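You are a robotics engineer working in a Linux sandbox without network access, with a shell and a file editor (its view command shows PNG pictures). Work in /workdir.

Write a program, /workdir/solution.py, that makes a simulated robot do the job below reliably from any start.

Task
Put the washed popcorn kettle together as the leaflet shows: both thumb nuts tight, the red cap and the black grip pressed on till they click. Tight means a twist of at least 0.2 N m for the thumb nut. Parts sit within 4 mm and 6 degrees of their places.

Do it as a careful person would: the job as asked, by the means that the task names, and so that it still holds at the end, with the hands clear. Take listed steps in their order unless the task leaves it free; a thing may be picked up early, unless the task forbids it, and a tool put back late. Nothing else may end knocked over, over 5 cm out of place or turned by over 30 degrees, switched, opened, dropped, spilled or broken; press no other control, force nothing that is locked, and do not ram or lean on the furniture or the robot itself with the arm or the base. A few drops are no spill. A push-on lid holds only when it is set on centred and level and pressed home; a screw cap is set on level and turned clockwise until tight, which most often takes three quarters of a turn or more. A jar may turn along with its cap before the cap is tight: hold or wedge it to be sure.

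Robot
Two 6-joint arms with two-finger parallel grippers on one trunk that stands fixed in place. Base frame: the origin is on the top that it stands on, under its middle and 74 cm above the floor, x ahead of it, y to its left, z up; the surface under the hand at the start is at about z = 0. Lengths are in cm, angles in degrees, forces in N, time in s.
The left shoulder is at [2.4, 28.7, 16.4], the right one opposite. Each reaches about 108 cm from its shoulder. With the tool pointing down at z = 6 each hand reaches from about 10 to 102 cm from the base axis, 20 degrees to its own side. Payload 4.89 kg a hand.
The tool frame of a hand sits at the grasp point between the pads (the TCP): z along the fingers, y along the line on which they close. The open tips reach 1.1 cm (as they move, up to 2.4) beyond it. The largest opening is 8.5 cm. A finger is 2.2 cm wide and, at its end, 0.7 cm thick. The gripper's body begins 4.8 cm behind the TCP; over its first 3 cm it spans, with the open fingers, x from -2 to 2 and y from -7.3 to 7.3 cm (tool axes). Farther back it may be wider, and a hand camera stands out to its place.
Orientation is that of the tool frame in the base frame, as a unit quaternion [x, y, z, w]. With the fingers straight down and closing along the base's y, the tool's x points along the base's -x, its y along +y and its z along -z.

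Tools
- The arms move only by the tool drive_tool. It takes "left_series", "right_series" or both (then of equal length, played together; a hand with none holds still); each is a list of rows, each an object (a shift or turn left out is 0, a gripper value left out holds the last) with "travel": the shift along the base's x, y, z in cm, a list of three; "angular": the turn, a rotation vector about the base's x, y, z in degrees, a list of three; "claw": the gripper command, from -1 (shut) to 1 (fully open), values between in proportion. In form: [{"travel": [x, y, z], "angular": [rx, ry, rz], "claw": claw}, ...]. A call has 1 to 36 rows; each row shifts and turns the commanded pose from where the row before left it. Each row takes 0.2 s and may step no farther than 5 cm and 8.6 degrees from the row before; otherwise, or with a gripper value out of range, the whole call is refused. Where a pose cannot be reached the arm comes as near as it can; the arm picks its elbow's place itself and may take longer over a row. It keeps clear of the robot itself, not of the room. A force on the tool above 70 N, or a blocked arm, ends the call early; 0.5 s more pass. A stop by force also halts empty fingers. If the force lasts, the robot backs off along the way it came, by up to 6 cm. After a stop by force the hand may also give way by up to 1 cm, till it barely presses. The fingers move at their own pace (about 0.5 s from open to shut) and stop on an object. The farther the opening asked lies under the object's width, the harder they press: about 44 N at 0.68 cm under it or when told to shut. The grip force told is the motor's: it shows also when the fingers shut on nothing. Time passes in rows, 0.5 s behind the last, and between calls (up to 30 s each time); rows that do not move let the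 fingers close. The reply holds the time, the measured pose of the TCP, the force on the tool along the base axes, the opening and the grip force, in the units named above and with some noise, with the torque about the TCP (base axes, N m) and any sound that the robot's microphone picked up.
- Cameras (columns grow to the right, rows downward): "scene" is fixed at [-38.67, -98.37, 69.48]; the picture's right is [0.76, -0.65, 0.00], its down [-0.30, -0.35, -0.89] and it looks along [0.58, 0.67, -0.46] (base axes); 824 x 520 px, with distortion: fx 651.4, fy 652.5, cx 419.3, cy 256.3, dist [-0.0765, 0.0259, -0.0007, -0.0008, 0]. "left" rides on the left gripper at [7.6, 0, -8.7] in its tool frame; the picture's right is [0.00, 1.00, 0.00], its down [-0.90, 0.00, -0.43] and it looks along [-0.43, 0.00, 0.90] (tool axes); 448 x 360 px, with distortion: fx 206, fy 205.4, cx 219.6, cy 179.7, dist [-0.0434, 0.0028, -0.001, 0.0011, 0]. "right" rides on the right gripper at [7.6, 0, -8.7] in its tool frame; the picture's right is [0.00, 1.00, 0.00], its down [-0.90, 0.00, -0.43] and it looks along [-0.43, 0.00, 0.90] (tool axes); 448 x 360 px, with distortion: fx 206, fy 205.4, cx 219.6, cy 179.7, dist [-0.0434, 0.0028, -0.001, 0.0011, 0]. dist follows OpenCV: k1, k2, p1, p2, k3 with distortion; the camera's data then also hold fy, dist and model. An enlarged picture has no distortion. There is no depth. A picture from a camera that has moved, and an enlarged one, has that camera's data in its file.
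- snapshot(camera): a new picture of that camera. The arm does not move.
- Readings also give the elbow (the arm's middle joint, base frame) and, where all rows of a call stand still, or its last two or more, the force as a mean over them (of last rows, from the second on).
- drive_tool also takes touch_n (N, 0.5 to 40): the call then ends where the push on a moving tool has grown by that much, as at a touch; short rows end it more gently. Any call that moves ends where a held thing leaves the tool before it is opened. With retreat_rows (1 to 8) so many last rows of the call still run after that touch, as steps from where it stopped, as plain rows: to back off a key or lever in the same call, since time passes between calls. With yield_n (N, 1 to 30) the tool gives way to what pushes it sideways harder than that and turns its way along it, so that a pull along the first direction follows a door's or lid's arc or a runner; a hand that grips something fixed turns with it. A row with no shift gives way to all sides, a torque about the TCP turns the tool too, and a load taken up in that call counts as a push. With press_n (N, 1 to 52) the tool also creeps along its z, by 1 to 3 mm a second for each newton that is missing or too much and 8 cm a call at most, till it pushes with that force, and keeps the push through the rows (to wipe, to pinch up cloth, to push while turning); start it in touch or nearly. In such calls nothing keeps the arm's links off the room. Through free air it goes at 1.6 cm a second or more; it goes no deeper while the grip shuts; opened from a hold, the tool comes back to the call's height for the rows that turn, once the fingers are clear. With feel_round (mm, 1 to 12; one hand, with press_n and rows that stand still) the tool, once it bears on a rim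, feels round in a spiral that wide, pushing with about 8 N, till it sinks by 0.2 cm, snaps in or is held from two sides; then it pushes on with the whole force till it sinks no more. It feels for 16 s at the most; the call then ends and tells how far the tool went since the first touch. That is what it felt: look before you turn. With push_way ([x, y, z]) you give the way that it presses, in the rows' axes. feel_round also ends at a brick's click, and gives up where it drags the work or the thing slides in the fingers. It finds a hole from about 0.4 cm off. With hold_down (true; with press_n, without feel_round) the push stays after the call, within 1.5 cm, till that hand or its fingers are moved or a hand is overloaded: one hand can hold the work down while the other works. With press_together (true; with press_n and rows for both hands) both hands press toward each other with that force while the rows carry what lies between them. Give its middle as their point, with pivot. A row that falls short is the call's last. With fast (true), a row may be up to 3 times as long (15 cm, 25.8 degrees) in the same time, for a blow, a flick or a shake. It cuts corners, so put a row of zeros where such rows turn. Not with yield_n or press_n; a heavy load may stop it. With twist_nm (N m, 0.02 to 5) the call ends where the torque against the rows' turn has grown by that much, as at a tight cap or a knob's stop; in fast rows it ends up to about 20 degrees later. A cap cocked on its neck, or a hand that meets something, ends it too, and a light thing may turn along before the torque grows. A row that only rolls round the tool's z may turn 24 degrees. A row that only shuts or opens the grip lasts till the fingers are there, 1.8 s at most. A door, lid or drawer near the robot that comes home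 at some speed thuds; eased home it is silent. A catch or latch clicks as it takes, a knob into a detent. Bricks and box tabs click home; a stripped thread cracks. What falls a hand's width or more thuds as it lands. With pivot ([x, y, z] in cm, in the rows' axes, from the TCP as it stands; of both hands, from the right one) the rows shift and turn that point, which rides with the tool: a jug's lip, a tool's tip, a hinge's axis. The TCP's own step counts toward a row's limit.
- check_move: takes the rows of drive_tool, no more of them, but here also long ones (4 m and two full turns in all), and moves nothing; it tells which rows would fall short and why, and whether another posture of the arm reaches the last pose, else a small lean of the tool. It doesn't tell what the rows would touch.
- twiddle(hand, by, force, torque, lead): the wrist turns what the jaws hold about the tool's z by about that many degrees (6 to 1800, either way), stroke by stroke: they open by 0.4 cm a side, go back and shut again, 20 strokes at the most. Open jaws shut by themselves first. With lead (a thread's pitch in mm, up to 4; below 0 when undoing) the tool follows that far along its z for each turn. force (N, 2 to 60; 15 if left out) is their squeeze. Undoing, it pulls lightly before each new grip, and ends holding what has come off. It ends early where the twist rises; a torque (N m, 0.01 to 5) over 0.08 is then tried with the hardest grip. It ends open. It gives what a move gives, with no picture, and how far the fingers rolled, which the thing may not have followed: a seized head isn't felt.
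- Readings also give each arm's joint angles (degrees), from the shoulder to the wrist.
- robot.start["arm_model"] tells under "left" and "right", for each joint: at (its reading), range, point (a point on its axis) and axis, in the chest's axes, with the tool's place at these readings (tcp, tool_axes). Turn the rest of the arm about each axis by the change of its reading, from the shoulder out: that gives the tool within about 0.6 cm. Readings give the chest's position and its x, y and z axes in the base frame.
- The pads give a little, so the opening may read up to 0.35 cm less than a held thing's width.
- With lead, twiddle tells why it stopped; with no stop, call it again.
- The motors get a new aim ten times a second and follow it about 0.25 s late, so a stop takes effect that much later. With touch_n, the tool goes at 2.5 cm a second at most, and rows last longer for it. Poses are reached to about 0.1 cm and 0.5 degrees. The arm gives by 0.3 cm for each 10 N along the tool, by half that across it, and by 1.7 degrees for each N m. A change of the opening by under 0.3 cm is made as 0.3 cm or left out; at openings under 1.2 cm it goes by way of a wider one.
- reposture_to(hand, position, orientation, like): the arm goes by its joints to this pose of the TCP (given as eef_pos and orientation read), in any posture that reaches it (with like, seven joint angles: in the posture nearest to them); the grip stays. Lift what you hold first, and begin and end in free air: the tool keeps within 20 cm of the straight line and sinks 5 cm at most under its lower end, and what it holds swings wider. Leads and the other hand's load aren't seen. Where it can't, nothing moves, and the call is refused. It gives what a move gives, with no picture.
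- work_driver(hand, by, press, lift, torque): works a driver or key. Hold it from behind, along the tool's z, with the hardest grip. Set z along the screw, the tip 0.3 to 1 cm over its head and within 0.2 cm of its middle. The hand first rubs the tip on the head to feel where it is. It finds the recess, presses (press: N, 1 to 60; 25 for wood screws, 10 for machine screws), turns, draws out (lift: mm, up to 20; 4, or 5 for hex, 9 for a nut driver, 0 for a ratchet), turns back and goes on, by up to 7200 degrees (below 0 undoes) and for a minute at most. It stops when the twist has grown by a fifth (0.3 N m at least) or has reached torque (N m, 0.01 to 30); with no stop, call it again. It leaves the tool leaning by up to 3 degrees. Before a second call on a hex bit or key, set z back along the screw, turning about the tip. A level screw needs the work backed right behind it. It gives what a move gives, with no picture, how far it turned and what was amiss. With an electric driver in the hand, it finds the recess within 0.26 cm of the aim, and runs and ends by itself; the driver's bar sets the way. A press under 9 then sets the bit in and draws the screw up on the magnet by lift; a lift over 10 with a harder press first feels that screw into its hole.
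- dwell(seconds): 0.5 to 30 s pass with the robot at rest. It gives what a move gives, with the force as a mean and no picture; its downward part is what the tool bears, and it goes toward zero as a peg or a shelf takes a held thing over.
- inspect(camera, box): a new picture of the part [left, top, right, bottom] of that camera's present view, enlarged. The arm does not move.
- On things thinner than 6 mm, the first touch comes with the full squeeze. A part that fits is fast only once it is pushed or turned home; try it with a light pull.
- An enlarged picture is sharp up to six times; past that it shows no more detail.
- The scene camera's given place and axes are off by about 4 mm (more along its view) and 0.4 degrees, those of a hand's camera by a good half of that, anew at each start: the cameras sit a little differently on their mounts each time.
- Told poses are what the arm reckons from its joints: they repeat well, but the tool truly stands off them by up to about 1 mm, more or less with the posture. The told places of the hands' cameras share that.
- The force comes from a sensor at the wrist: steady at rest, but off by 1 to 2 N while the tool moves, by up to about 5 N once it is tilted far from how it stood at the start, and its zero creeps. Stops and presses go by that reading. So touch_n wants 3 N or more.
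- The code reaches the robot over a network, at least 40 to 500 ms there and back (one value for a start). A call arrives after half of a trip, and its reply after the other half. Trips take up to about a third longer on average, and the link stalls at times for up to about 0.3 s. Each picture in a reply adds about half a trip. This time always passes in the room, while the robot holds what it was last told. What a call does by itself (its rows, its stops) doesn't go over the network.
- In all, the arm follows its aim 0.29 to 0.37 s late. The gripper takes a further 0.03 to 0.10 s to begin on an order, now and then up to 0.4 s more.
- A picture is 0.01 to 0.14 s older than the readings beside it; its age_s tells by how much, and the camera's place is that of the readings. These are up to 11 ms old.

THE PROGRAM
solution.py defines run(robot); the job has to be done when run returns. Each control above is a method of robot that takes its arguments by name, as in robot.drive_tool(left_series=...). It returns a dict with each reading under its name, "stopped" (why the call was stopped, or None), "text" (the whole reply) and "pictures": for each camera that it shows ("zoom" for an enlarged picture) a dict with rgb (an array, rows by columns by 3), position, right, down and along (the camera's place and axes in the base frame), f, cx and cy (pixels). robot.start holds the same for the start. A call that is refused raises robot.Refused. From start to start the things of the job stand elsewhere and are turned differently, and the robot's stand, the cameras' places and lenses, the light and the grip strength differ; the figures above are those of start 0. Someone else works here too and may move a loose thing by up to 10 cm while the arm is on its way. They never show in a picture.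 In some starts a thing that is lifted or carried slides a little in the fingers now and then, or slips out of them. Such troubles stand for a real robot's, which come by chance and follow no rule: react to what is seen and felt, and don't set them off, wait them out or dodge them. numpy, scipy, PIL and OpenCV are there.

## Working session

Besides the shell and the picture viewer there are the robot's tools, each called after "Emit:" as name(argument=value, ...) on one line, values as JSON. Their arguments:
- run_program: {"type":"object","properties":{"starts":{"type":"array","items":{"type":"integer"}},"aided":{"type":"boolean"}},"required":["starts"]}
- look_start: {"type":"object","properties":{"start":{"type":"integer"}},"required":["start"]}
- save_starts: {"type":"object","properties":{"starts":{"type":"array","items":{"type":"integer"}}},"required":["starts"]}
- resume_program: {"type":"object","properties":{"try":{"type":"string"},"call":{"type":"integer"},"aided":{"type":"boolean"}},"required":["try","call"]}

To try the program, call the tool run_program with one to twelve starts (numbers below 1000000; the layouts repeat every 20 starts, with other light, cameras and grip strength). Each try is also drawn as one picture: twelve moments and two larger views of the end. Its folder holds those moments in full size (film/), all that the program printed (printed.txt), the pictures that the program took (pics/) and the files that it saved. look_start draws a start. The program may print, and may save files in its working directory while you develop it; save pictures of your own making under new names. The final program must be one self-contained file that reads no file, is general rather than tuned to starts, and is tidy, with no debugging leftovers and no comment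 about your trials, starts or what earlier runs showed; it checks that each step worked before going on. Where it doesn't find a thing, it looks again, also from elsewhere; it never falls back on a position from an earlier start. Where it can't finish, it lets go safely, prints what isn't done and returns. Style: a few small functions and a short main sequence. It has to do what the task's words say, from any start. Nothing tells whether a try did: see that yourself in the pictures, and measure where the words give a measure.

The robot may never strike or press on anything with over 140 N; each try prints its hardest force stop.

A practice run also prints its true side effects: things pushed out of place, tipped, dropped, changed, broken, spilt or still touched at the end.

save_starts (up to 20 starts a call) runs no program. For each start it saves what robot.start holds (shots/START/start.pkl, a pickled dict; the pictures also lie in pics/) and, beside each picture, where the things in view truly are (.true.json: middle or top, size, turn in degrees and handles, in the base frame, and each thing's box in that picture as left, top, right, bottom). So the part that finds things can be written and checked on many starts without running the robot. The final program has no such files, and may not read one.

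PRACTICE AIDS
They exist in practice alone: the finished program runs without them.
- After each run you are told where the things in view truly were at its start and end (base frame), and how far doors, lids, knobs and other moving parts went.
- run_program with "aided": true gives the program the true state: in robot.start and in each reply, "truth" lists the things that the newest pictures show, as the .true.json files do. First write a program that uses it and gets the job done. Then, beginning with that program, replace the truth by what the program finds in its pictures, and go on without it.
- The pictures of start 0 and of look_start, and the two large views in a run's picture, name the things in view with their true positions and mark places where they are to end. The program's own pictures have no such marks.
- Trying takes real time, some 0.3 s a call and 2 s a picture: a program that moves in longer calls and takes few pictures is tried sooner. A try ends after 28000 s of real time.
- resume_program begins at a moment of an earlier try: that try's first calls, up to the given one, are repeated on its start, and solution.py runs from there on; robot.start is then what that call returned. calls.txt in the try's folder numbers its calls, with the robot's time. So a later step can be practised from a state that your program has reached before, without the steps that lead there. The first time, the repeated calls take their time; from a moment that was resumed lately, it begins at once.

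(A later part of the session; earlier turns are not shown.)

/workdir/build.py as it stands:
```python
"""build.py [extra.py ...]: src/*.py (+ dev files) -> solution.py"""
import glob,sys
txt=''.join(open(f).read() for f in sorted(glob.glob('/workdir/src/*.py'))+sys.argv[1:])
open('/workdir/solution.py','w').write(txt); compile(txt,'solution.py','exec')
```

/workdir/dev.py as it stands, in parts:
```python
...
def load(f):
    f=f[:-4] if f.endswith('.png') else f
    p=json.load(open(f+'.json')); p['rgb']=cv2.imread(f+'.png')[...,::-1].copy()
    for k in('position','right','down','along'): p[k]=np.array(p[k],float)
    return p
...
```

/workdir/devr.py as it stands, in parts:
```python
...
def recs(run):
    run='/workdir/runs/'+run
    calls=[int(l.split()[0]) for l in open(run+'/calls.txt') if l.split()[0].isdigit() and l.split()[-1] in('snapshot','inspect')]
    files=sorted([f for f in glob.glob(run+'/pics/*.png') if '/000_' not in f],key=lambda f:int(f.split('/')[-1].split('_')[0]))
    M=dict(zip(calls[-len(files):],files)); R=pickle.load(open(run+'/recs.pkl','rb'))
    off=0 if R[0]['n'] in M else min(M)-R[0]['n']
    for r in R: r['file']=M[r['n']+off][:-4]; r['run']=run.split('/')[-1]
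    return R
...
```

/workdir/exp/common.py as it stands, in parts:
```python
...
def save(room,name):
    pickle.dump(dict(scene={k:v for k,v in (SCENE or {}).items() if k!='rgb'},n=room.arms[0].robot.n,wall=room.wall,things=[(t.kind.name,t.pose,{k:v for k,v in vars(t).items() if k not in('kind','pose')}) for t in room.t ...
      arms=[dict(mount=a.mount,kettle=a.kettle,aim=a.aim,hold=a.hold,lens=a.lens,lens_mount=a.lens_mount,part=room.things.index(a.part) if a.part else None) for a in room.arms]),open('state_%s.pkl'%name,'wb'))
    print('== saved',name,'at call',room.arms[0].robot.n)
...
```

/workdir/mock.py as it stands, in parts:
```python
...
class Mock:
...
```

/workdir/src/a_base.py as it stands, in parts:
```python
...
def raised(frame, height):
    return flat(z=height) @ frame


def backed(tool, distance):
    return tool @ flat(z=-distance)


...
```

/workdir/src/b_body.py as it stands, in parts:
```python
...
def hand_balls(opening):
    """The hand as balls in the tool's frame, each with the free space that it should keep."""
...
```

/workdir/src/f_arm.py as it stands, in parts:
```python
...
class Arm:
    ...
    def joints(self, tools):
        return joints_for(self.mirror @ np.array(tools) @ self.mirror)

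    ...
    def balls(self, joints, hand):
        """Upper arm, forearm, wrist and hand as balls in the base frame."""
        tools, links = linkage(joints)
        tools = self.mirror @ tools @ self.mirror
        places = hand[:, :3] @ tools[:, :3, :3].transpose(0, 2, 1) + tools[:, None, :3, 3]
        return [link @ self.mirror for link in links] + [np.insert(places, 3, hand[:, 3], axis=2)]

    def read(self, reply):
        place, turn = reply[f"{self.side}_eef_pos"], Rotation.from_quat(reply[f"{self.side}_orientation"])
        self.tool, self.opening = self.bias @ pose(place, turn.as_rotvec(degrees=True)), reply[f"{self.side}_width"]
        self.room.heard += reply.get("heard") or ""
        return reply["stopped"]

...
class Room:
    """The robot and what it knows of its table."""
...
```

```bash
cd /workdir && sed -n '600,618p' runs/031_start125/calls.txt | cut -c1-300; python3 - <<'E'
import pickle,numpy as np
np.set_printoptions(suppress=True,precision=2)
for s in ('125','116','121','113'):
    R=pickle.load(open(f'runs/031_start{s}/recs.pkl','rb'))
    seen=set()
    for r in R:
        if r['kind'] in('red cap','shaft') and r['n']>480 and r['n'] not in seen:
            seen.add(r['n']); print(s,r['n'],r['kind'],r['tag'],r['tool'][:3,3])
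E
```

```text
600 1232.9 s drive_tool
601 1235.4 s drive_tool
602 1237.9 s drive_tool
603 1240.7 s drive_tool
604 1242.2 s drive_tool
605 1242.6 s check_move
606 1247.3 s drive_tool
607 1247.5 s inspect
608 1249.6 s drive_tool
609 1250.0 s check_move
610 1252.7 s drive_tool
611 1253.0 s inspect
612 1254.5 s drive_tool
613 1258.2 s drive_tool
614 1259.4 s drive_tool
615 1261.2 s drive_tool
616 1262.5 s drive_tool
617 1262.9 s check_move
618 1266.0 s drive_tool
125 491 shaft refine [31.83 -3.17 20.77]
125 510 shaft refine [30.89 -1.45 26.  ]
125 607 shaft refine [30.98 -1.32 25.01]
125 611 red cap refine [43.95 -6.72  8.68]
125 619 shaft refine [30.95 -1.53 25.94]
125 623 red cap refine [43.96 -7.    9.63]
125 629 red cap shut [42.35 -7.75  2.91]
125 634 red cap free [30.29 -1.89 21.94]
125 645 red cap refine [31.87 -0.95 23.87]
116 491 shaft refine [36.8   1.73 20.67]
116 568 shaft refine [36.06  3.73 25.09]
116 572 red cap refine [ 12.47 -14.61   8.74]
116 580 shaft refine [35.89  3.84 26.02]
116 584 red cap refine [ 12.71 -14.76   9.68]
116 590 red cap shut [ 10.96 -14.77   2.93]
116 595 red cap free [35.03  3.41 21.95]
116 604 red cap refine [36.41  4.47 23.98]
121 530 shaft refine [26.5  -4.8  19.92]
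121 561 shaft refine [36.6  -8.78 20.7 ]
121 684 shaft refine [36.23 -7.78 24.77]
121 688 red cap refine [ 24.01 -42.55   7.86]
121 696 shaft refine [36.13 -7.61 25.97]
121 700 red cap refine [ 24.34 -43.49   8.99]
121 708 red cap shut [ 21.05 -44.51   2.96]
121 713 red cap free [35.66 -7.72 22.07]
121 725 red cap refine [ 38.   -10.22  23.31]
113 563 shaft refine [36.14 -6.36 24.76]
113 569 red cap refine [ 24.93 -47.28   9.05]
113 577 red cap shut [ 22.06 -49.01   2.99]
113 582 red cap free [35.41 -7.71 22.15]
113 591 red cap refine [ 37.16 -10.85  23.32]
```

View /workdir/runs/031_start125/film.png

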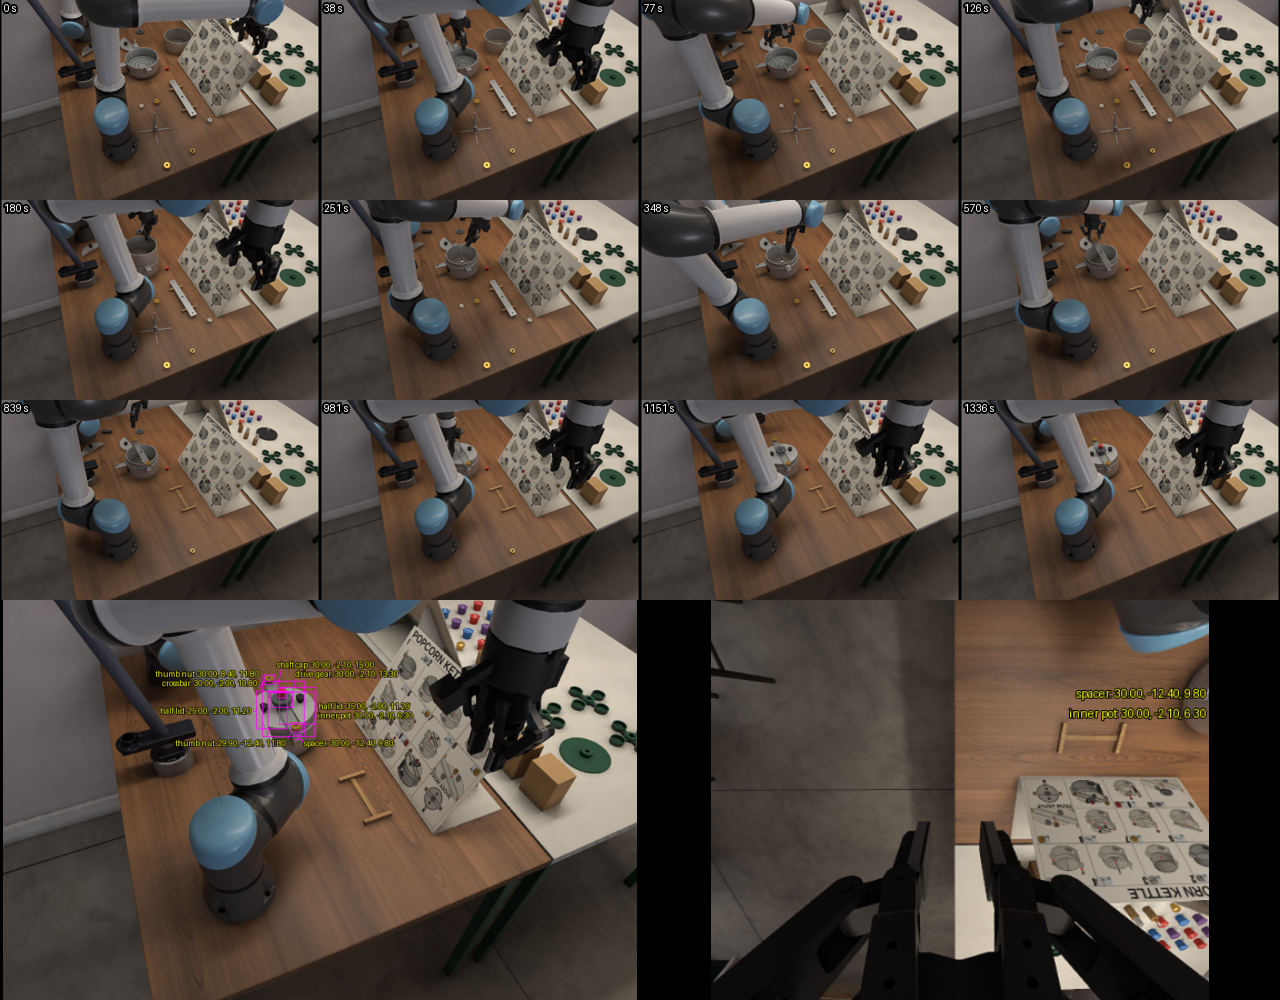

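```bash
cd /workdir && grep -H edge runs/031*/printed.txt; cat offline.py | head -40; cat > /tmp/f1.py <<'E'
exec(open('/workdir/mock.py').read().split("if __name__")[0])
np.set_printoptions(suppress=True,precision=1,linewidth=200)
R=pickle.load(open('runs/031_start125/recs.pkl','rb'))
r=[r for r in R if r['n']==558][0]
room=Room(Mock()); arm=room.arms[1]
T=raised(r['tool'],-5); print(T)
for b in (0,3.5,7):
    j=arm.joints([backed(T,b)]); print(b,j)
    u,f,w,h=arm.balls(j,hand_balls(3.7))
    print(' upper ymax',(u[0,:,1]+u[0,:,3]).max(),'fore',(f[0,:,1]+f[0,:,3]).max(),'wrist',(w[0,:,1]+w[0,:,3]).max(), 'zmin fore',(f[0,:,2]-f[0,:,3]).min(),'wrist',(w[0,:,2]-w[0,:,3]).min())
print(f[0]);print(w[0])
E
python3 /tmp/f1.py
```

```text
runs/031_start113/printed.txt:  7    9 edge 53.0
runs/031_start116/printed.txt:  7   10 edge 63.0
runs/031_start117/printed.txt:  7    6 edge 63.0
runs/031_start118/printed.txt:  7   13 edge 62.5
runs/031_start121/printed.txt:  7   13 edge 53.0
runs/031_start122/printed.txt:  7   11 edge 63.0
runs/031_start123/printed.txt:  7   12 edge 62.5
runs/031_start124/printed.txt:  7   10 edge 53.0
runs/031_start125/printed.txt:  7   10 edge 58.0
runs/031_start130/printed.txt:  7    8 edge 53.0
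"dev: the sources without a robot"
import glob,pickle,sys,json,time
exec(compile(''.join(open(f).read() for f in sorted(glob.glob('/workdir/src/*_*.py'))),'solution_src','exec'))
np.set_printoptions(suppress=True,linewidth=200,precision=2)
def six(T): return np.concatenate([T[:3,3],Rotation.from_matrix(T[:3,:3]).as_rotvec(degrees=True)]).round(2)
NAMES={'kettle shell':SHELL,'kettle leaflet':LEAFLET,'wooden rest':REST,'inner pot':POT,'stirrer':STIRRER,'spacer':SPACER,'crossbar':BAR,'thumb nut':NUT,'half lid':LID,'shaft bush':BUSH,'drive gear':GEAR,'handle grip':GRIP,'shaft cap':CAP}
def frame_of(n,c,yaw):
    x,y,z=c; f=flat(x,y,0,yaw)
    if n=='kettle shell': return flat(x+2.8,y)
    if n in('kettle leaflet','wooden rest'): return f@flat(yaw=90)
    if n=='crossbar': return f@flat(0,0,1.4,90)
    if n=='half lid': return f@flat(0,4.9,0,-90)
    if n=='handle grip': return f@pose((3.5,0,1.08),(0,-86.4,0))
    return f
LAY=json.load(open('/workdir/layouts.json'))
[[-0.5 -0.7 -0.5 26.4]
 [-0.5  0.7 -0.5 32.5]
 [ 0.7 -0.  -0.7  2.6]
 [ 0.   0.   0.   1. ]]
0 [[-29.6   3.  143.8  99.4  78.2  10.3]]
 upper ymax 49.5 fore 57.11521952398254 wrist 57.92366707723611 zmin fore 22.015230744845525 wrist 9.818741371210216
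3.5 [[-30.9   1.7 139.3  93.6  79.1   9.4]]
 upper ymax 49.5 fore 58.72677925091131 wrist 59.52754902011479 zmin fore 24.35797533730786 wrist 12.141489836584377
7 [[-32.    1.3 134.6  88.3  79.9   8.7]]
 upper ymax 49.5 fore 60.3702613050891 wrist 61.164171757102395 zmin fore 26.69656416501679 wrist 14.464238301958524
[[ 8.2 40.2 58.9  5.5]
 [11.4 35.1 58.9  5.5]
 [14.6 30.  58.9  5.5]
 [ 7.2 41.9 58.9  4. ]
 [10.1 43.7 55.4  4. ]
 [13.  45.5 51.8  4. ]
 [15.9 47.3 48.3  4. ]
 [18.8 49.1 44.8  4. ]
 [21.7 51.  41.3  4. ]
 [24.6 52.8 37.7  4. ]
 [27.5 54.6 34.2  4. ]
 [30.4 56.4 30.7  4. ]]
[[30.  57.  30.7  4.2]
 [32.2 53.4 30.7  4.2]
 [34.5 49.8 30.7  4.2]
 [36.7 46.2 30.7  4.2]
 [39.4 47.  27.7  4.2]
 [41.4 48.3 25.2  4.2]
 [43.4 49.5 22.6  4.2]
 [43.8 50.2 24.6  4.2]
 [41.5 47.8 21.7  4.2]
 [39.1 45.4 18.7  4.2]]
```

```bash
cd /workdir && echo 124; grep -n "=====" runs/031_start124/printed.txt | cut -c1-60 | tail -4; awk '/===== drive gear/{f=1} /===== black/{f=0} f' runs/031_start124/printed.txt | cut -c1-130 | uniq | head -70
```

```text
124
224:439  929 ===== shaft bush [ 30.2 -61.6] real 1492
240:468  975 ===== drive gear [38.2 36.4] real 1565
283:533 1079 ===== black grip [26.9 18.4] real 1694
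304:576 1148 ===== red cap [ 33.5 -38.9] real 1821
468  975 ===== drive gear [38.2 36.4] real 1565
469  975    see r shaft 0.99 at [34.95 -7.01  2.5 ] yaw -0.3 tilt 0 n 109 d [-0.06  0.09] 0.3 
474  987   travel l [44. 35.  8.] lean 45 10s
475  987    see l drive gear 0.48 at [38.16 37.16  1.6 ] yaw -143.8 tilt 180 n 224 d [-0.05  0.72] 39.2 
475  987    see l drive gear 0.91 at [38.17 37.15  0.  ] yaw -138.6 tilt 0 n 276 d [-0.04  0.72] 44.5 
475  987    see l drive gear 0.26 at [38.19 36.67  2.6 ] yaw -140.3 tilt 90 n 276 d [0.77 0.19] 42.8 
475  987    see l drive gear 0.48 at [38.16 37.16  1.6 ] yaw 36.2 tilt 180 n 224 d [-0.05  0.72] 39.2 
475  987   ! take Trouble it lies otherwise than it seemed
drive gear: it lies otherwise than it seemed
479  994    see l shaft 0.94 at [34.95 -7.    2.5 ] yaw -1.1 tilt 0 n 109 d [-0.05  0.09] -0.4 
483 1000    see l drive gear 0.92 at [38.15 37.16  0.  ] yaw -138.6 tilt 0 n 276 d [-0.02  0.  ] -0.0 
483 1000    see l drive gear 0.30 at [36.97 36.52  2.6 ] yaw -139.5 tilt 90 n 252 d [-0.6  -0.11] -0.9 
483 1000    see l drive gear 0.49 at [38.15 37.16  1.6 ] yaw 41.2 tilt 180 n 224 d [-0.02  0.  ] -0.2 
489 1010    shut 0.02 w 0.0 [ 0.03 -0.05  0.    0.    0.    0.1 ]
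491 1014   ! take Trouble the fingers did not get it
drive gear: the fingers did not get it
495 1019    see l shaft 0.93 at [34.96 -7.01  2.5 ] yaw -0.8 tilt 0 n 109 d [-0.05  0.08] -0.2 
499 1026    see l drive gear 0.03 at [38.31 37.49  0.  ] yaw -98.3 tilt 0 n 276 d [0.15 0.33] 40.2 
499 1026    see l drive gear 0.04 at [37.68 37.72  2.6 ] yaw -176.1 tilt 90 n 224 d [0.12 1.09] -37.6 
499 1026    see l drive gear 0.06 at [38.35 37.78  1.6 ] yaw 83.9 tilt 180 n 224 d [0.19 0.63] 42.4 
499 1026   ! take Trouble it is not where it was seen
drive gear: it is not where it was seen
499 1026   >> find
504 1033    see l drive gear 0.95 at [36.98 42.57  0.  ] yaw -52.6 tilt 0 n 276 d [-0.02  0.07] -7.6 
504 1033    see l drive gear 0.33 at [36.91 42.65  2.6 ] yaw -50.0 tilt 90 n 224 d [-0.65  0.71] -5.0 
504 1033    see l drive gear 0.81 at [37.03 42.48  1.6 ] yaw 127.7 tilt 180 n 224 d [ 0.03 -0.02] -7.3 
508 1040    see l shaft 0.92 at [34.97 -7.    2.5 ] yaw -1.1 tilt 0 n 109 d [-0.04  0.1 ] -0.4 
512 1047    see l drive gear 0.89 at [36.88 42.55  0.  ] yaw -52.6 tilt 0 n 276 d [-0.1  -0.02] -0.0 
512 1047    see l drive gear 0.28 at [37.36 41.44  2.6 ] yaw -65.1 tilt 90 n 276 d [-0.1  -0.49] -12.5 
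512 1047    see l drive gear 0.50 at [36.88 42.55  1.6 ] yaw 126.3 tilt 180 n 224 d [-0.1  -0.02] -1.1 
517 1056    shut 0.91 w 4.95 [ 0.03  0.01  0.    0.    0.   -0.4 ]
517 1056    free 0.91 w 4.95 [ 0.01  0.   -0.03  0.34  0.09  0.05]
519 1058   took left lean 14/14 hold [-0.32  0.01  2.39] w 4.95
522 1063    free 0.82 w 4.95 [-0.02 -0.01 -0.02  0.07  0.08 -0.05]
522 1063   firm  w 4.95
528 1072     sink -0.07 [35.26 -7.14 16.72] F [1.5, -0.7, 1.4] calls 1
528 1072   thread 2.6 hop [0. 0. 0.]
530 1076     sink 0.60 [35.26 -7.12 14.89] F [1.6, -1.1, 3.5] calls 2
530 1076   lower True part-seat [-0.01 -0.05  0.  ]
533 1079    see l drive gear 0.83 at [35.   -7.06 12.5 ] yaw -1.2 tilt 0 n 276 d [ 0.03 -0.06] -0.1 
```

```bash
cd /workdir && echo 117; awk '$1>=255 && $1<=420' runs/031_start117/printed.txt | grep -v -E "see . .* 0\.[0-4][0-9] at" | cut -c1-130 | uniq | head -70; awk '/===== shaft bush/{f=1} /===== drive/{f=0} f' runs/031_start117/printed.txt | grep -v -E "see . .* 0\.[0-4][0-9] at" | cut -c1-130 | uniq | head -20; echo 130;  awk '/===== shaft bush/{f=1} /===== drive/{f=0} f' runs/031_start130/printed.txt | grep -v -E "see . .* 0\.[0-4][0-9] at"| cut -c1-130 | uniq | head -24
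```

```text
117
261  332    shut 1.00 w 3.0 [ 0.01 -0.    0.    0.    0.   -0.07]
261  332    free 1.00 w 3.0 [-0.   -0.   -0.01  0.07  0.29 -0.  ]
263  333   took right lean 0/0 hold [ 0.05 -0.    1.9 ] w 3.0
265  335   STOPPED drive_tool stopped in row 4 (right hand): the held thing left the tool; the commanded pose is now the measured 
265  335   ! travel Trouble the right arm was stopped on its way
265  335   >> put_back
265  335   >> find
270  340    see r crossbar 1.00 at [ 47.38 -22.64   1.4 ] yaw -2.7 tilt 0 n 184 d [ 0.09 -0.4 ] 1.3 
270  340    see r crossbar 0.71 at [ 47.66 -22.49   0.  ] yaw -2.7 tilt 0 n 210 d [ 0.37 -0.25] 1.3 
274  346    see r stud 0.94 at [35.03 13.38  0.01] yaw -0.2 tilt 0 n 48 d [-0.01 -0.01] -0.0 
277  349    see r stud 0.96 at [35.   -7.43  0.01] yaw -0.2 tilt 0 n 48 d [ 0.03 -0.02] -0.0 
278  349    see r shaft 0.83 at [35.03  2.95  2.5 ] yaw -1.2 tilt 0 n 109 d [0.05 0.  ] -0.7 
282  356    see r crossbar 1.00 at [ 47.42 -22.61   1.4 ] yaw -2.8 tilt 0 n 228 d [0.04 0.03] -0.1 
290  367    shut 1.00 w 3.0 [-0.07  0.04  0.    0.    0.   -0.21]
290  367    free 1.00 w 3.0 [-0.    0.01 -0.04  0.07  0.02  0.  ]
292  369   took right lean 0/0 hold [-5.03 -0.02  2.5 ] w 3.0
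295  373    free 0.86 w 3.0 [ 0.04  0.03 -0.07  0.6  -0.23 -0.07]
295  373   firm  w 3.0
301  382     sink 0.07 [35.07 -2.12 16.98] F [0.3, -0.4, -2.1] calls 1
301  382   thread 4.5 hop [0. 0. 0.]
306  389     sink -0.01 [35.07 -2.07 14.12] F [0.6, -0.8, -1.8] calls 1
306  389   thread 1.72 hop [0. 0. 0.]
308  392     sink 0.60 [35.07 -2.11 13.11] F [0.0, -0.5, -2.8] calls 2
308  392   lower True part-seat [ 0.05 -0.06  0.  ]
311  395    see r crossbar 0.87 at [35.09  2.92 10.6 ] yaw -0.3 tilt 0 n 228 d [ 0.07 -0.05] -0.3 
311  395 ===== thumb nut [ 27.4 -38.3] real 501
315  401    see r stud 0.96 at [35.02 13.37  0.01] yaw -0.2 tilt 0 n 48 d [-0.03 -0.01] -0.0 
319  407    see r thumb nut 0.85 at [ 27.32 -38.26   0.  ] yaw -0.5 tilt 0 n 99 d [-0.06  0.02] -0.0 
327  419    shut 0.87 w 2.6 [-0.02  0.03  0.    0.    0.   -0.  ]
327  419    free 0.84 w 2.6 [-0.03  0.01  0.    0.14  1.81  0.01]
329  421   took right lean 15/15 hold [-0.34  0.02  3.  ] w 2.6
332  427    free 0.68 w 2.6 [ 0.07 -0.03 -0.03 -2.11  0.34  0.  ]
332  427   SLID [ 0.07 -0.03 -0.04 -2.11  0.34  0.07] w 2.6
335  429    free 0.67 w 2.6 [-0.03  0.01  0.   -0.24  0.32 -0.  ]
335  429   firm  w 2.6
338  434     sink -0.06 [35.3  13.28 14.9 ] F [0.7, -0.1, -0.5] calls 1
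338  434   thread 0.64 hop [0. 0. 0.]
340  436     sink 0.59 [35.33 13.27 14.7 ] F [0.4, -0.3, 0.2] calls 2
340  436   lower True part-seat [-0.02 -0.   -0.01]
343  439    see r thumb nut 0.68 at [34.99 13.36 11.68] yaw -0.2 tilt 0 n 104 d [-0.02 -0.01] 0.0 
349  511   twiddle 1050.0 7 [35.02, 13.37, 14.25] [0.6, -0.9, 0.1]
350  571   twiddle 900.0 6 [35.0, 13.34, 14.02] [0.8, -0.2, 0.3]
351  605   STOPPED twiddle the twist at the wrist rose to the torque asked for
351  605   twiddle 209.0 4 [34.98, 13.39, 13.96] [0.2, -0.5, 0.4]
353  608   screw_down thumb nut True
353  608 ===== thumb nut [  3.9 -31. ] real 888
357  613    see r stud 0.92 at [35.03 -7.37  0.01] yaw -0.2 tilt 0 n 48 d [0.05 0.05] -0.0 
359  614   check_move: right hand would fall short: row 21, 23, 25 (row 21: the arm would meet the robot's body; short by 2.7 cm a
360  614   check_move: right hand would fall short: row 21, 23, 25 (row 21: the arm would meet the robot's body; short by 2.6 cm a
361  614   check_move: right hand would fall short: row 22, 24, 26, 27 (row 22: the arm would meet the robot's body; short by 2.7 
362  614   check_move: right hand would fall short: row 21, 23, 25 (row 21: the arm would meet the robot's body; short by 2.7 cm a
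362  614   ! travel NoWay the right arm has no free way
365  620    see r thumb nut 0.83 at [  3.95 -31.02   0.  ] yaw -0.5 tilt 0 n 121 d [0.05 0.03] -0.0 
373  631    shut 0.00 w 0.0 [-0.06 -0.    0.    0.    0.    0.  ]
375  634   ! take Trouble the fingers did not get it
379  639    see r stud 0.88 at [34.99 -7.41  0.01] yaw -0.2 tilt 0 n 48 d [0.01 0.01] -0.0 
381  641   check_move: right hand would fall short: row 21, 23, 25 (row 21: the arm would meet the robot's body; short by 2.4 cm a
382  641   check_move: right hand would fall short: row 22, 24, 26 (row 22: the arm would meet the robot's body; short by 2.4 cm a
383  641   check_move: right hand would fall short: row 21, 23, 25 (row 21: the arm would meet the robot's body; short by 2.4 cm a
384  641   check_move: right hand would fall short: row 21, 23, 25 (row 21: the arm would meet the robot's body; short by 2.4 cm a
384  641   ! travel NoWay the right arm has no free way
387  646   ! take Trouble it is not where it was seen
387  646   >> find
396  658    see r thumb nut 0.97 at [  7.47 -22.13   0.  ] yaw -0.5 tilt 0 n 121 d [0.23 0.12] 0.0 
396  658    see r thumb nut 0.63 at [  6.85 -22.08   0.4 ] yaw 178.0 tilt 42 n 113 d [-1.09  0.18] 178.5 
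400  663    see r stud 0.96 at [34.99 -7.39  0.01] yaw -0.2 tilt 0 n 48 d [0.02 0.02] -0.0 
405  678   travel l [  8. -20.  10.] lean 15 14s
406  678    see l thumb nut 0.94 at [  7.48 -22.14   0.  ] yaw -0.5 tilt 0 n 120 d [ 0.01 -0.01] -0.0 
406  678    see l thumb nut 0.52 at [  7.48 -22.73   0.4 ] yaw -95.4 tilt 42 n 87 d [-0.69 -0.6 ] -94.9 
413  689    shut 0.74 w 2.52 [-0.04  0.06  0.    0.    0.   -0.  ]
503  961 ===== shaft bush [ 8.2 -0.1] real 1454
507  965    see l shaft 0.89 at [35.   3.   2.5] yaw -1.7 tilt 0 n 109 d [0.01 0.05] -1.2 
511  970    see l shaft bush 0.69 at [ 8.1 -0.1  0. ] yaw -0.5 tilt 0 n 72 d [-0.12  0.01] -0.0 
516  977    shut 0.20 w 1.76 [-0.09  0.06  0.    0.    0.   -0.  ]
518  981   ! take Trouble the fingers did not get it
shaft bush: the fingers did not get it
522  984    see l shaft 0.90 at [34.99  2.98  2.5 ] yaw -1.7 tilt 0 n 109 d [0.01 0.03] -1.2 
526  989    see l shaft bush 0.75 at [ 8.13 -0.12  0.  ] yaw -0.5 tilt 0 n 72 d [ 0.03 -0.02] -0.0 
531  996    shut 0.13 w 1.76 [-0.06 -0.05  0.    0.    0.    0.  ]
533 1000   ! take Trouble the fingers did not get it
shaft bush: the fingers did not get it
537 1004    see l shaft 0.87 at [34.99  2.98  2.5 ] yaw -2.0 tilt 0 n 109 d [0.01 0.03] -1.5 
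542 1018   travel r [12. -1.  9.] lean 30 12s
543 1018    see r shaft bush 0.64 at [ 8.12 -0.17  0.  ] yaw -0.5 tilt 0 n 72 d [-0.01 -0.05] 0.0 
549 1026    shut 0.11 w 1.68 [ 0.03 -0.05  0.    0.    0.   -0.  ]
551 1029   ! take Trouble the fingers did not get it
shaft bush: the fingers did not get it
555 1034    see r shaft 0.73 at [34.98  2.97  2.5 ] yaw -1.2 tilt 0 n 109 d [-0.    0.02] -0.6 
560 1048   travel l [12.  1.  9.] lean 30 12s
561 1048    see l shaft bush 0.71 at [ 8.16 -0.09  0.  ] yaw -0.5 tilt 0 n 72 d [0.04 0.08] -0.0 
130
422  852 ===== shaft bush [ 42.7 -60.9] real 1400
423  852    see l shaft 0.97 at [34.96 -7.    2.5 ] yaw -0.8 tilt 0 n 102 d [-0.03  0.06] -0.8 
429  862    see r shaft bush 0.99 at [ 42.65 -60.91   0.  ] yaw -0.5 tilt 0 n 104 d [-0.03 -0.05] -0.0 
437  872    shut 0.00 w 0.0 [-0.  0.  0.  0.  0.  0.]
439  875   ! take Trouble the fingers did not get it
shaft bush: the fingers did not get it
443  882    see r shaft 0.71 at [34.94 -6.98  2.5 ] yaw -0.0 tilt 0 n 109 d [-0.06  0.07] 0.1 
447  890   ! take Trouble it is not where it was seen
shaft bush: it is not where it was seen
447  890   >> find
452  896    see r shaft bush 1.00 at [ 37.04 -56.23   0.  ] yaw -0.5 tilt 0 n 104 d [0.04 0.27] 0.0 
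456  901    see r shaft 0.71 at [34.93 -6.99  2.5 ] yaw -0.2 tilt 0 n 109 d [-0.07  0.07] -0.2 
460  909    see r shaft bush 0.99 at [ 36.97 -56.26   0.  ] yaw -0.5 tilt 0 n 104 d [-0.07 -0.03] -0.0 
468  919    shut 0.99 w 1.72 [0.02 0.   0.   0.   0.   0.  ]
468  919    free 0.99 w 1.72 [ 0.07 -0.07 -0.09 -0.74 -0.77  0.  ]
470  921   took right lean 0/0 hold [-0.12  0.02  2.65] w 1.72
473  928    free 0.94 w 1.72 [-0.01  0.   -0.05 -0.14 -0.26  0.  ]
473  928   firm  w 1.72
477  934     sink -0.03 [34.76 -6.98 17.02] F [0.7, -0.4, 0.1] calls 1
477  934   thread 4.0 hop [0. 0. 0.]
479  939     sink 0.57 [34.8  -6.95 13.72] F [1.0, 0.0, 0.3] calls 2
479  939   lower True part-seat [ 0.   -0.01 -0.03]
482  941    see r shaft bush 0.81 at [34.89 -7.   11.1 ] yaw -0.2 tilt 0 n 103 d [-0.04 -0.02] -0.0 
```

```bash
cd /workdir && awk '/===== shaft bush/{f=1} /===== drive/{f=0} f' runs/031_start117/printed.txt | grep -v -E "see . .* 0\.[0-4][0-9] at|see . shaft [01]" | cut -c1-130 | uniq | tail -n +16 | head -60
```

```text
561 1048    see l shaft bush 0.71 at [ 8.16 -0.09  0.  ] yaw -0.5 tilt 0 n 72 d [0.04 0.08] -0.0 
569 1058    shut 0.25 w 1.76 [-0.01 -0.04  0.    0.    0.    0.  ]
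571 1062   ! take Trouble the fingers did not get it
shaft bush: the fingers did not get it
579 1070    see l shaft bush 0.75 at [ 8.22 -0.12  0.  ] yaw -0.5 tilt 0 n 72 d [ 0.05 -0.02] -0.0 
587 1081    shut 0.30 w 1.68 [-0.04  0.03  0.    0.    0.   -0.  ]
589 1084   ! take Trouble the fingers did not get it
shaft bush: the fingers did not get it
597 1093    see l shaft bush 0.68 at [ 8.23 -0.09  0.  ] yaw -0.5 tilt 0 n 72 d [0.01 0.02] -0.0 
605 1103    shut 0.30 w 1.64 [-0.05  0.1   0.    0.    0.   -0.  ]
607 1106   ! take Trouble the fingers did not get it
shaft bush: the fingers did not get it
617 1126   travel r [12.  1.  9.] lean 30 14s
618 1126    see r shaft bush 0.65 at [ 8.23 -0.02  0.  ] yaw -0.5 tilt 0 n 72 d [-0.    0.07] -0.0 
624 1134    shut 0.10 w 1.76 [ 0.08 -0.05  0.    0.    0.   -0.  ]
626 1138   ! take Trouble the fingers did not get it
shaft bush: the fingers did not get it
635 1157   travel l [12. -1.  9.] lean 30 13s
636 1157    see l shaft bush 0.68 at [8.23 0.01 0.  ] yaw -0.5 tilt 0 n 72 d [0.   0.03] -0.0 
644 1168    shut 0.18 w 1.64 [-0.04  0.09  0.    0.    0.    0.  ]
646 1171   ! take Trouble the fingers did not get it
shaft bush: the fingers did not get it
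654 1189   travel l [12. -1.  9.] lean 30 12s
655 1189    see l shaft bush 1.00 at [8.14 0.01 0.  ] yaw -0.5 tilt 0 n 106 d [-0.09  0.01] -0.0 
663 1200    shut 1.00 w 1.64 [-0.05  0.05  0.    0.    0.    0.  ]
663 1200    free 1.00 w 1.64 [-0.15  0.04 -0.07  0.19  1.13 -0.  ]
665 1202   took left lean 29/29 hold [ 0.64 -0.02  3.1 ] w 1.64
668 1208    free 0.99 w 1.64 [-0.06 -0.02 -0.03  0.29  0.28 -0.  ]
668 1208   firm  w 1.64
674 1216     sink 0.08 [35.32  3.86 17.48] F [0.7, -0.3, -0.4] calls 1
674 1216   thread 4.0 hop [0. 0. 0.]
676 1222     sink 0.63 [35.32  3.81 14.13] F [1.5, -0.2, 0.4] calls 2
676 1222   lower True part-seat [ 0.06 -0.1   0.02]
679 1225    see l shaft bush 0.86 at [35.05  2.96 11.1 ] yaw -1.6 tilt 0 n 106 d [ 0.07 -0.02] -0.0 
```

```bash
cd /workdir && for d in runs/02[0-8]_* runs/031_*; do [ -f $d/printed.txt ] && awk -v d=${d#runs/} '/=====/{p=$4" "$5} / took /{t=$2} /left the tool/{print d, p, "took at",t,"left at",$2}' $d/printed.txt; done; ls -d runs/02[0-8]_* runs/031_* | wc -l
cat > solution.py <<'E'
from PIL import Image
def run(robot):
    Image.fromarray(robot.start["pictures"]["zoom"]["rgb"]).save("z.png")
    Image.fromarray(robot.snapshot(camera="left")["pictures"]["left"]["rgb"]).save("l.png")
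    Image.fromarray(robot.snapshot(camera="scene")["pictures"]["scene"]["rgb"]).save("s.png")
E
```

```text
024_start63 inner pot took at 127 left at 129
024_start64 shaft bush took at 1263 left at 1265
024_start64 drive gear took at 1356 left at 1360
024_start65 thumb nut took at 589 left at 591
024_start66 drive gear took at 946 left at 949
025_start69 spacer [ took at 379 left at 412
025_start69 thumb nut took at 705 left at 707
025_start69 thumb nut took at 736 left at 738
025_start69 half lid took at 992 left at 997
025_start70 inner pot took at 144 left at 147
025_start72 inner pot took at 165 left at 168
031_start117 crossbar [ took at 333 left at 335
031_start122 drive gear took at 879 left at 924
47
```

Emit:
resume_program(try="031_start117", call=516)

```text
start 117: the program ran to its end; ended at 978 s after 2 calls; force stops 0; side effects: pk bush is still touched; picture: runs/032_start117/film.png
truly, at the start (base frame, cm): inner pot middle [47.6, 31.3, 4.1], turned -13.0 degrees; stirrer middle [26.1, -20.1, 6.3], turned -33.0 degrees; crossbar middle [45.5, -24.0, 1.7], turned -90.0 degrees; spacer middle [38.8, -25.7, 0.8], turned -179.0 degrees; half lid middle [8.3, 17.5, 1.5], turned 159.0 degrees; spacer middle [37.4, -40.3, 0.8], turned -51.0 degrees; half lid middle [30.4, 28.1, 1.5], turned -69.0 degrees; shaft bush middle [8.1, -0.1, 0.7], turned 141.0 degrees; drive gear middle [18.7, 41.7, 0.8], turned 81.0 degrees; thumb nut middle [27.4, -38.2, 0.8], turned -137.0 degrees; thumb nut middle [4.0, -31.1, 0.8], turned -85.0 degrees; shaft cap middle [32.9, -39.4, 0.9], turned -31.0 degrees; handle grip middle [37.2, 52.1, 1.3], turned -86.0 degrees; kettle leaflet middle [63.9, -24.0, 13.3], turned -90.0 degrees; wooden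 rest middle [45.5, -24.0, 0.7], turned -90.0 degrees
truly, at the end (base frame, cm): inner pot middle [35.0, 3.0, 6.3], turned -13.0 degrees; stirrer middle [35.0, 3.0, 8.8], turned -2.0 degrees; crossbar middle [35.0, 2.9, 10.8], turned -90.0 degrees; half lid middle [39.9, 3.0, 11.2], turned 90.0 degrees; half lid middle [30.0, 3.0, 11.2], turned -91.0 degrees; shaft bush middle [8.1, -0.1, 0.7], turned 141.0 degrees; thumb nut middle [35.0, 13.4, 11.8], turned 151.0 degrees; thumb nut middle [34.9, -7.4, 11.8], turned -110.0 degrees; shaft cap middle [32.9, -39.4, 0.9], turned -31.0 degrees; handle grip middle [37.2, 52.1, 1.3], turned -86.0 degrees; kettle shell middle [32.2, 3.0, 6.2], turned -90.0 degrees; wooden rest middle [45.5, -24.0, 0.7], turned -90.0 degrees
```

```bash
cd /workdir && python3 build.py && python3 - <<'E'
from PIL import Image
a=[Image.open(f'runs/032_start117/{n}.png') for n in 'zl']
print([i.size for i in a])
m=Image.new('RGB',(1000,400))
for i,p in enumerate(a): m.paste(p.resize((500,400)),(500*i,0))
m.save('/tmp/m.png')
E
```

```text
[(448, 358), (448, 360)]
```

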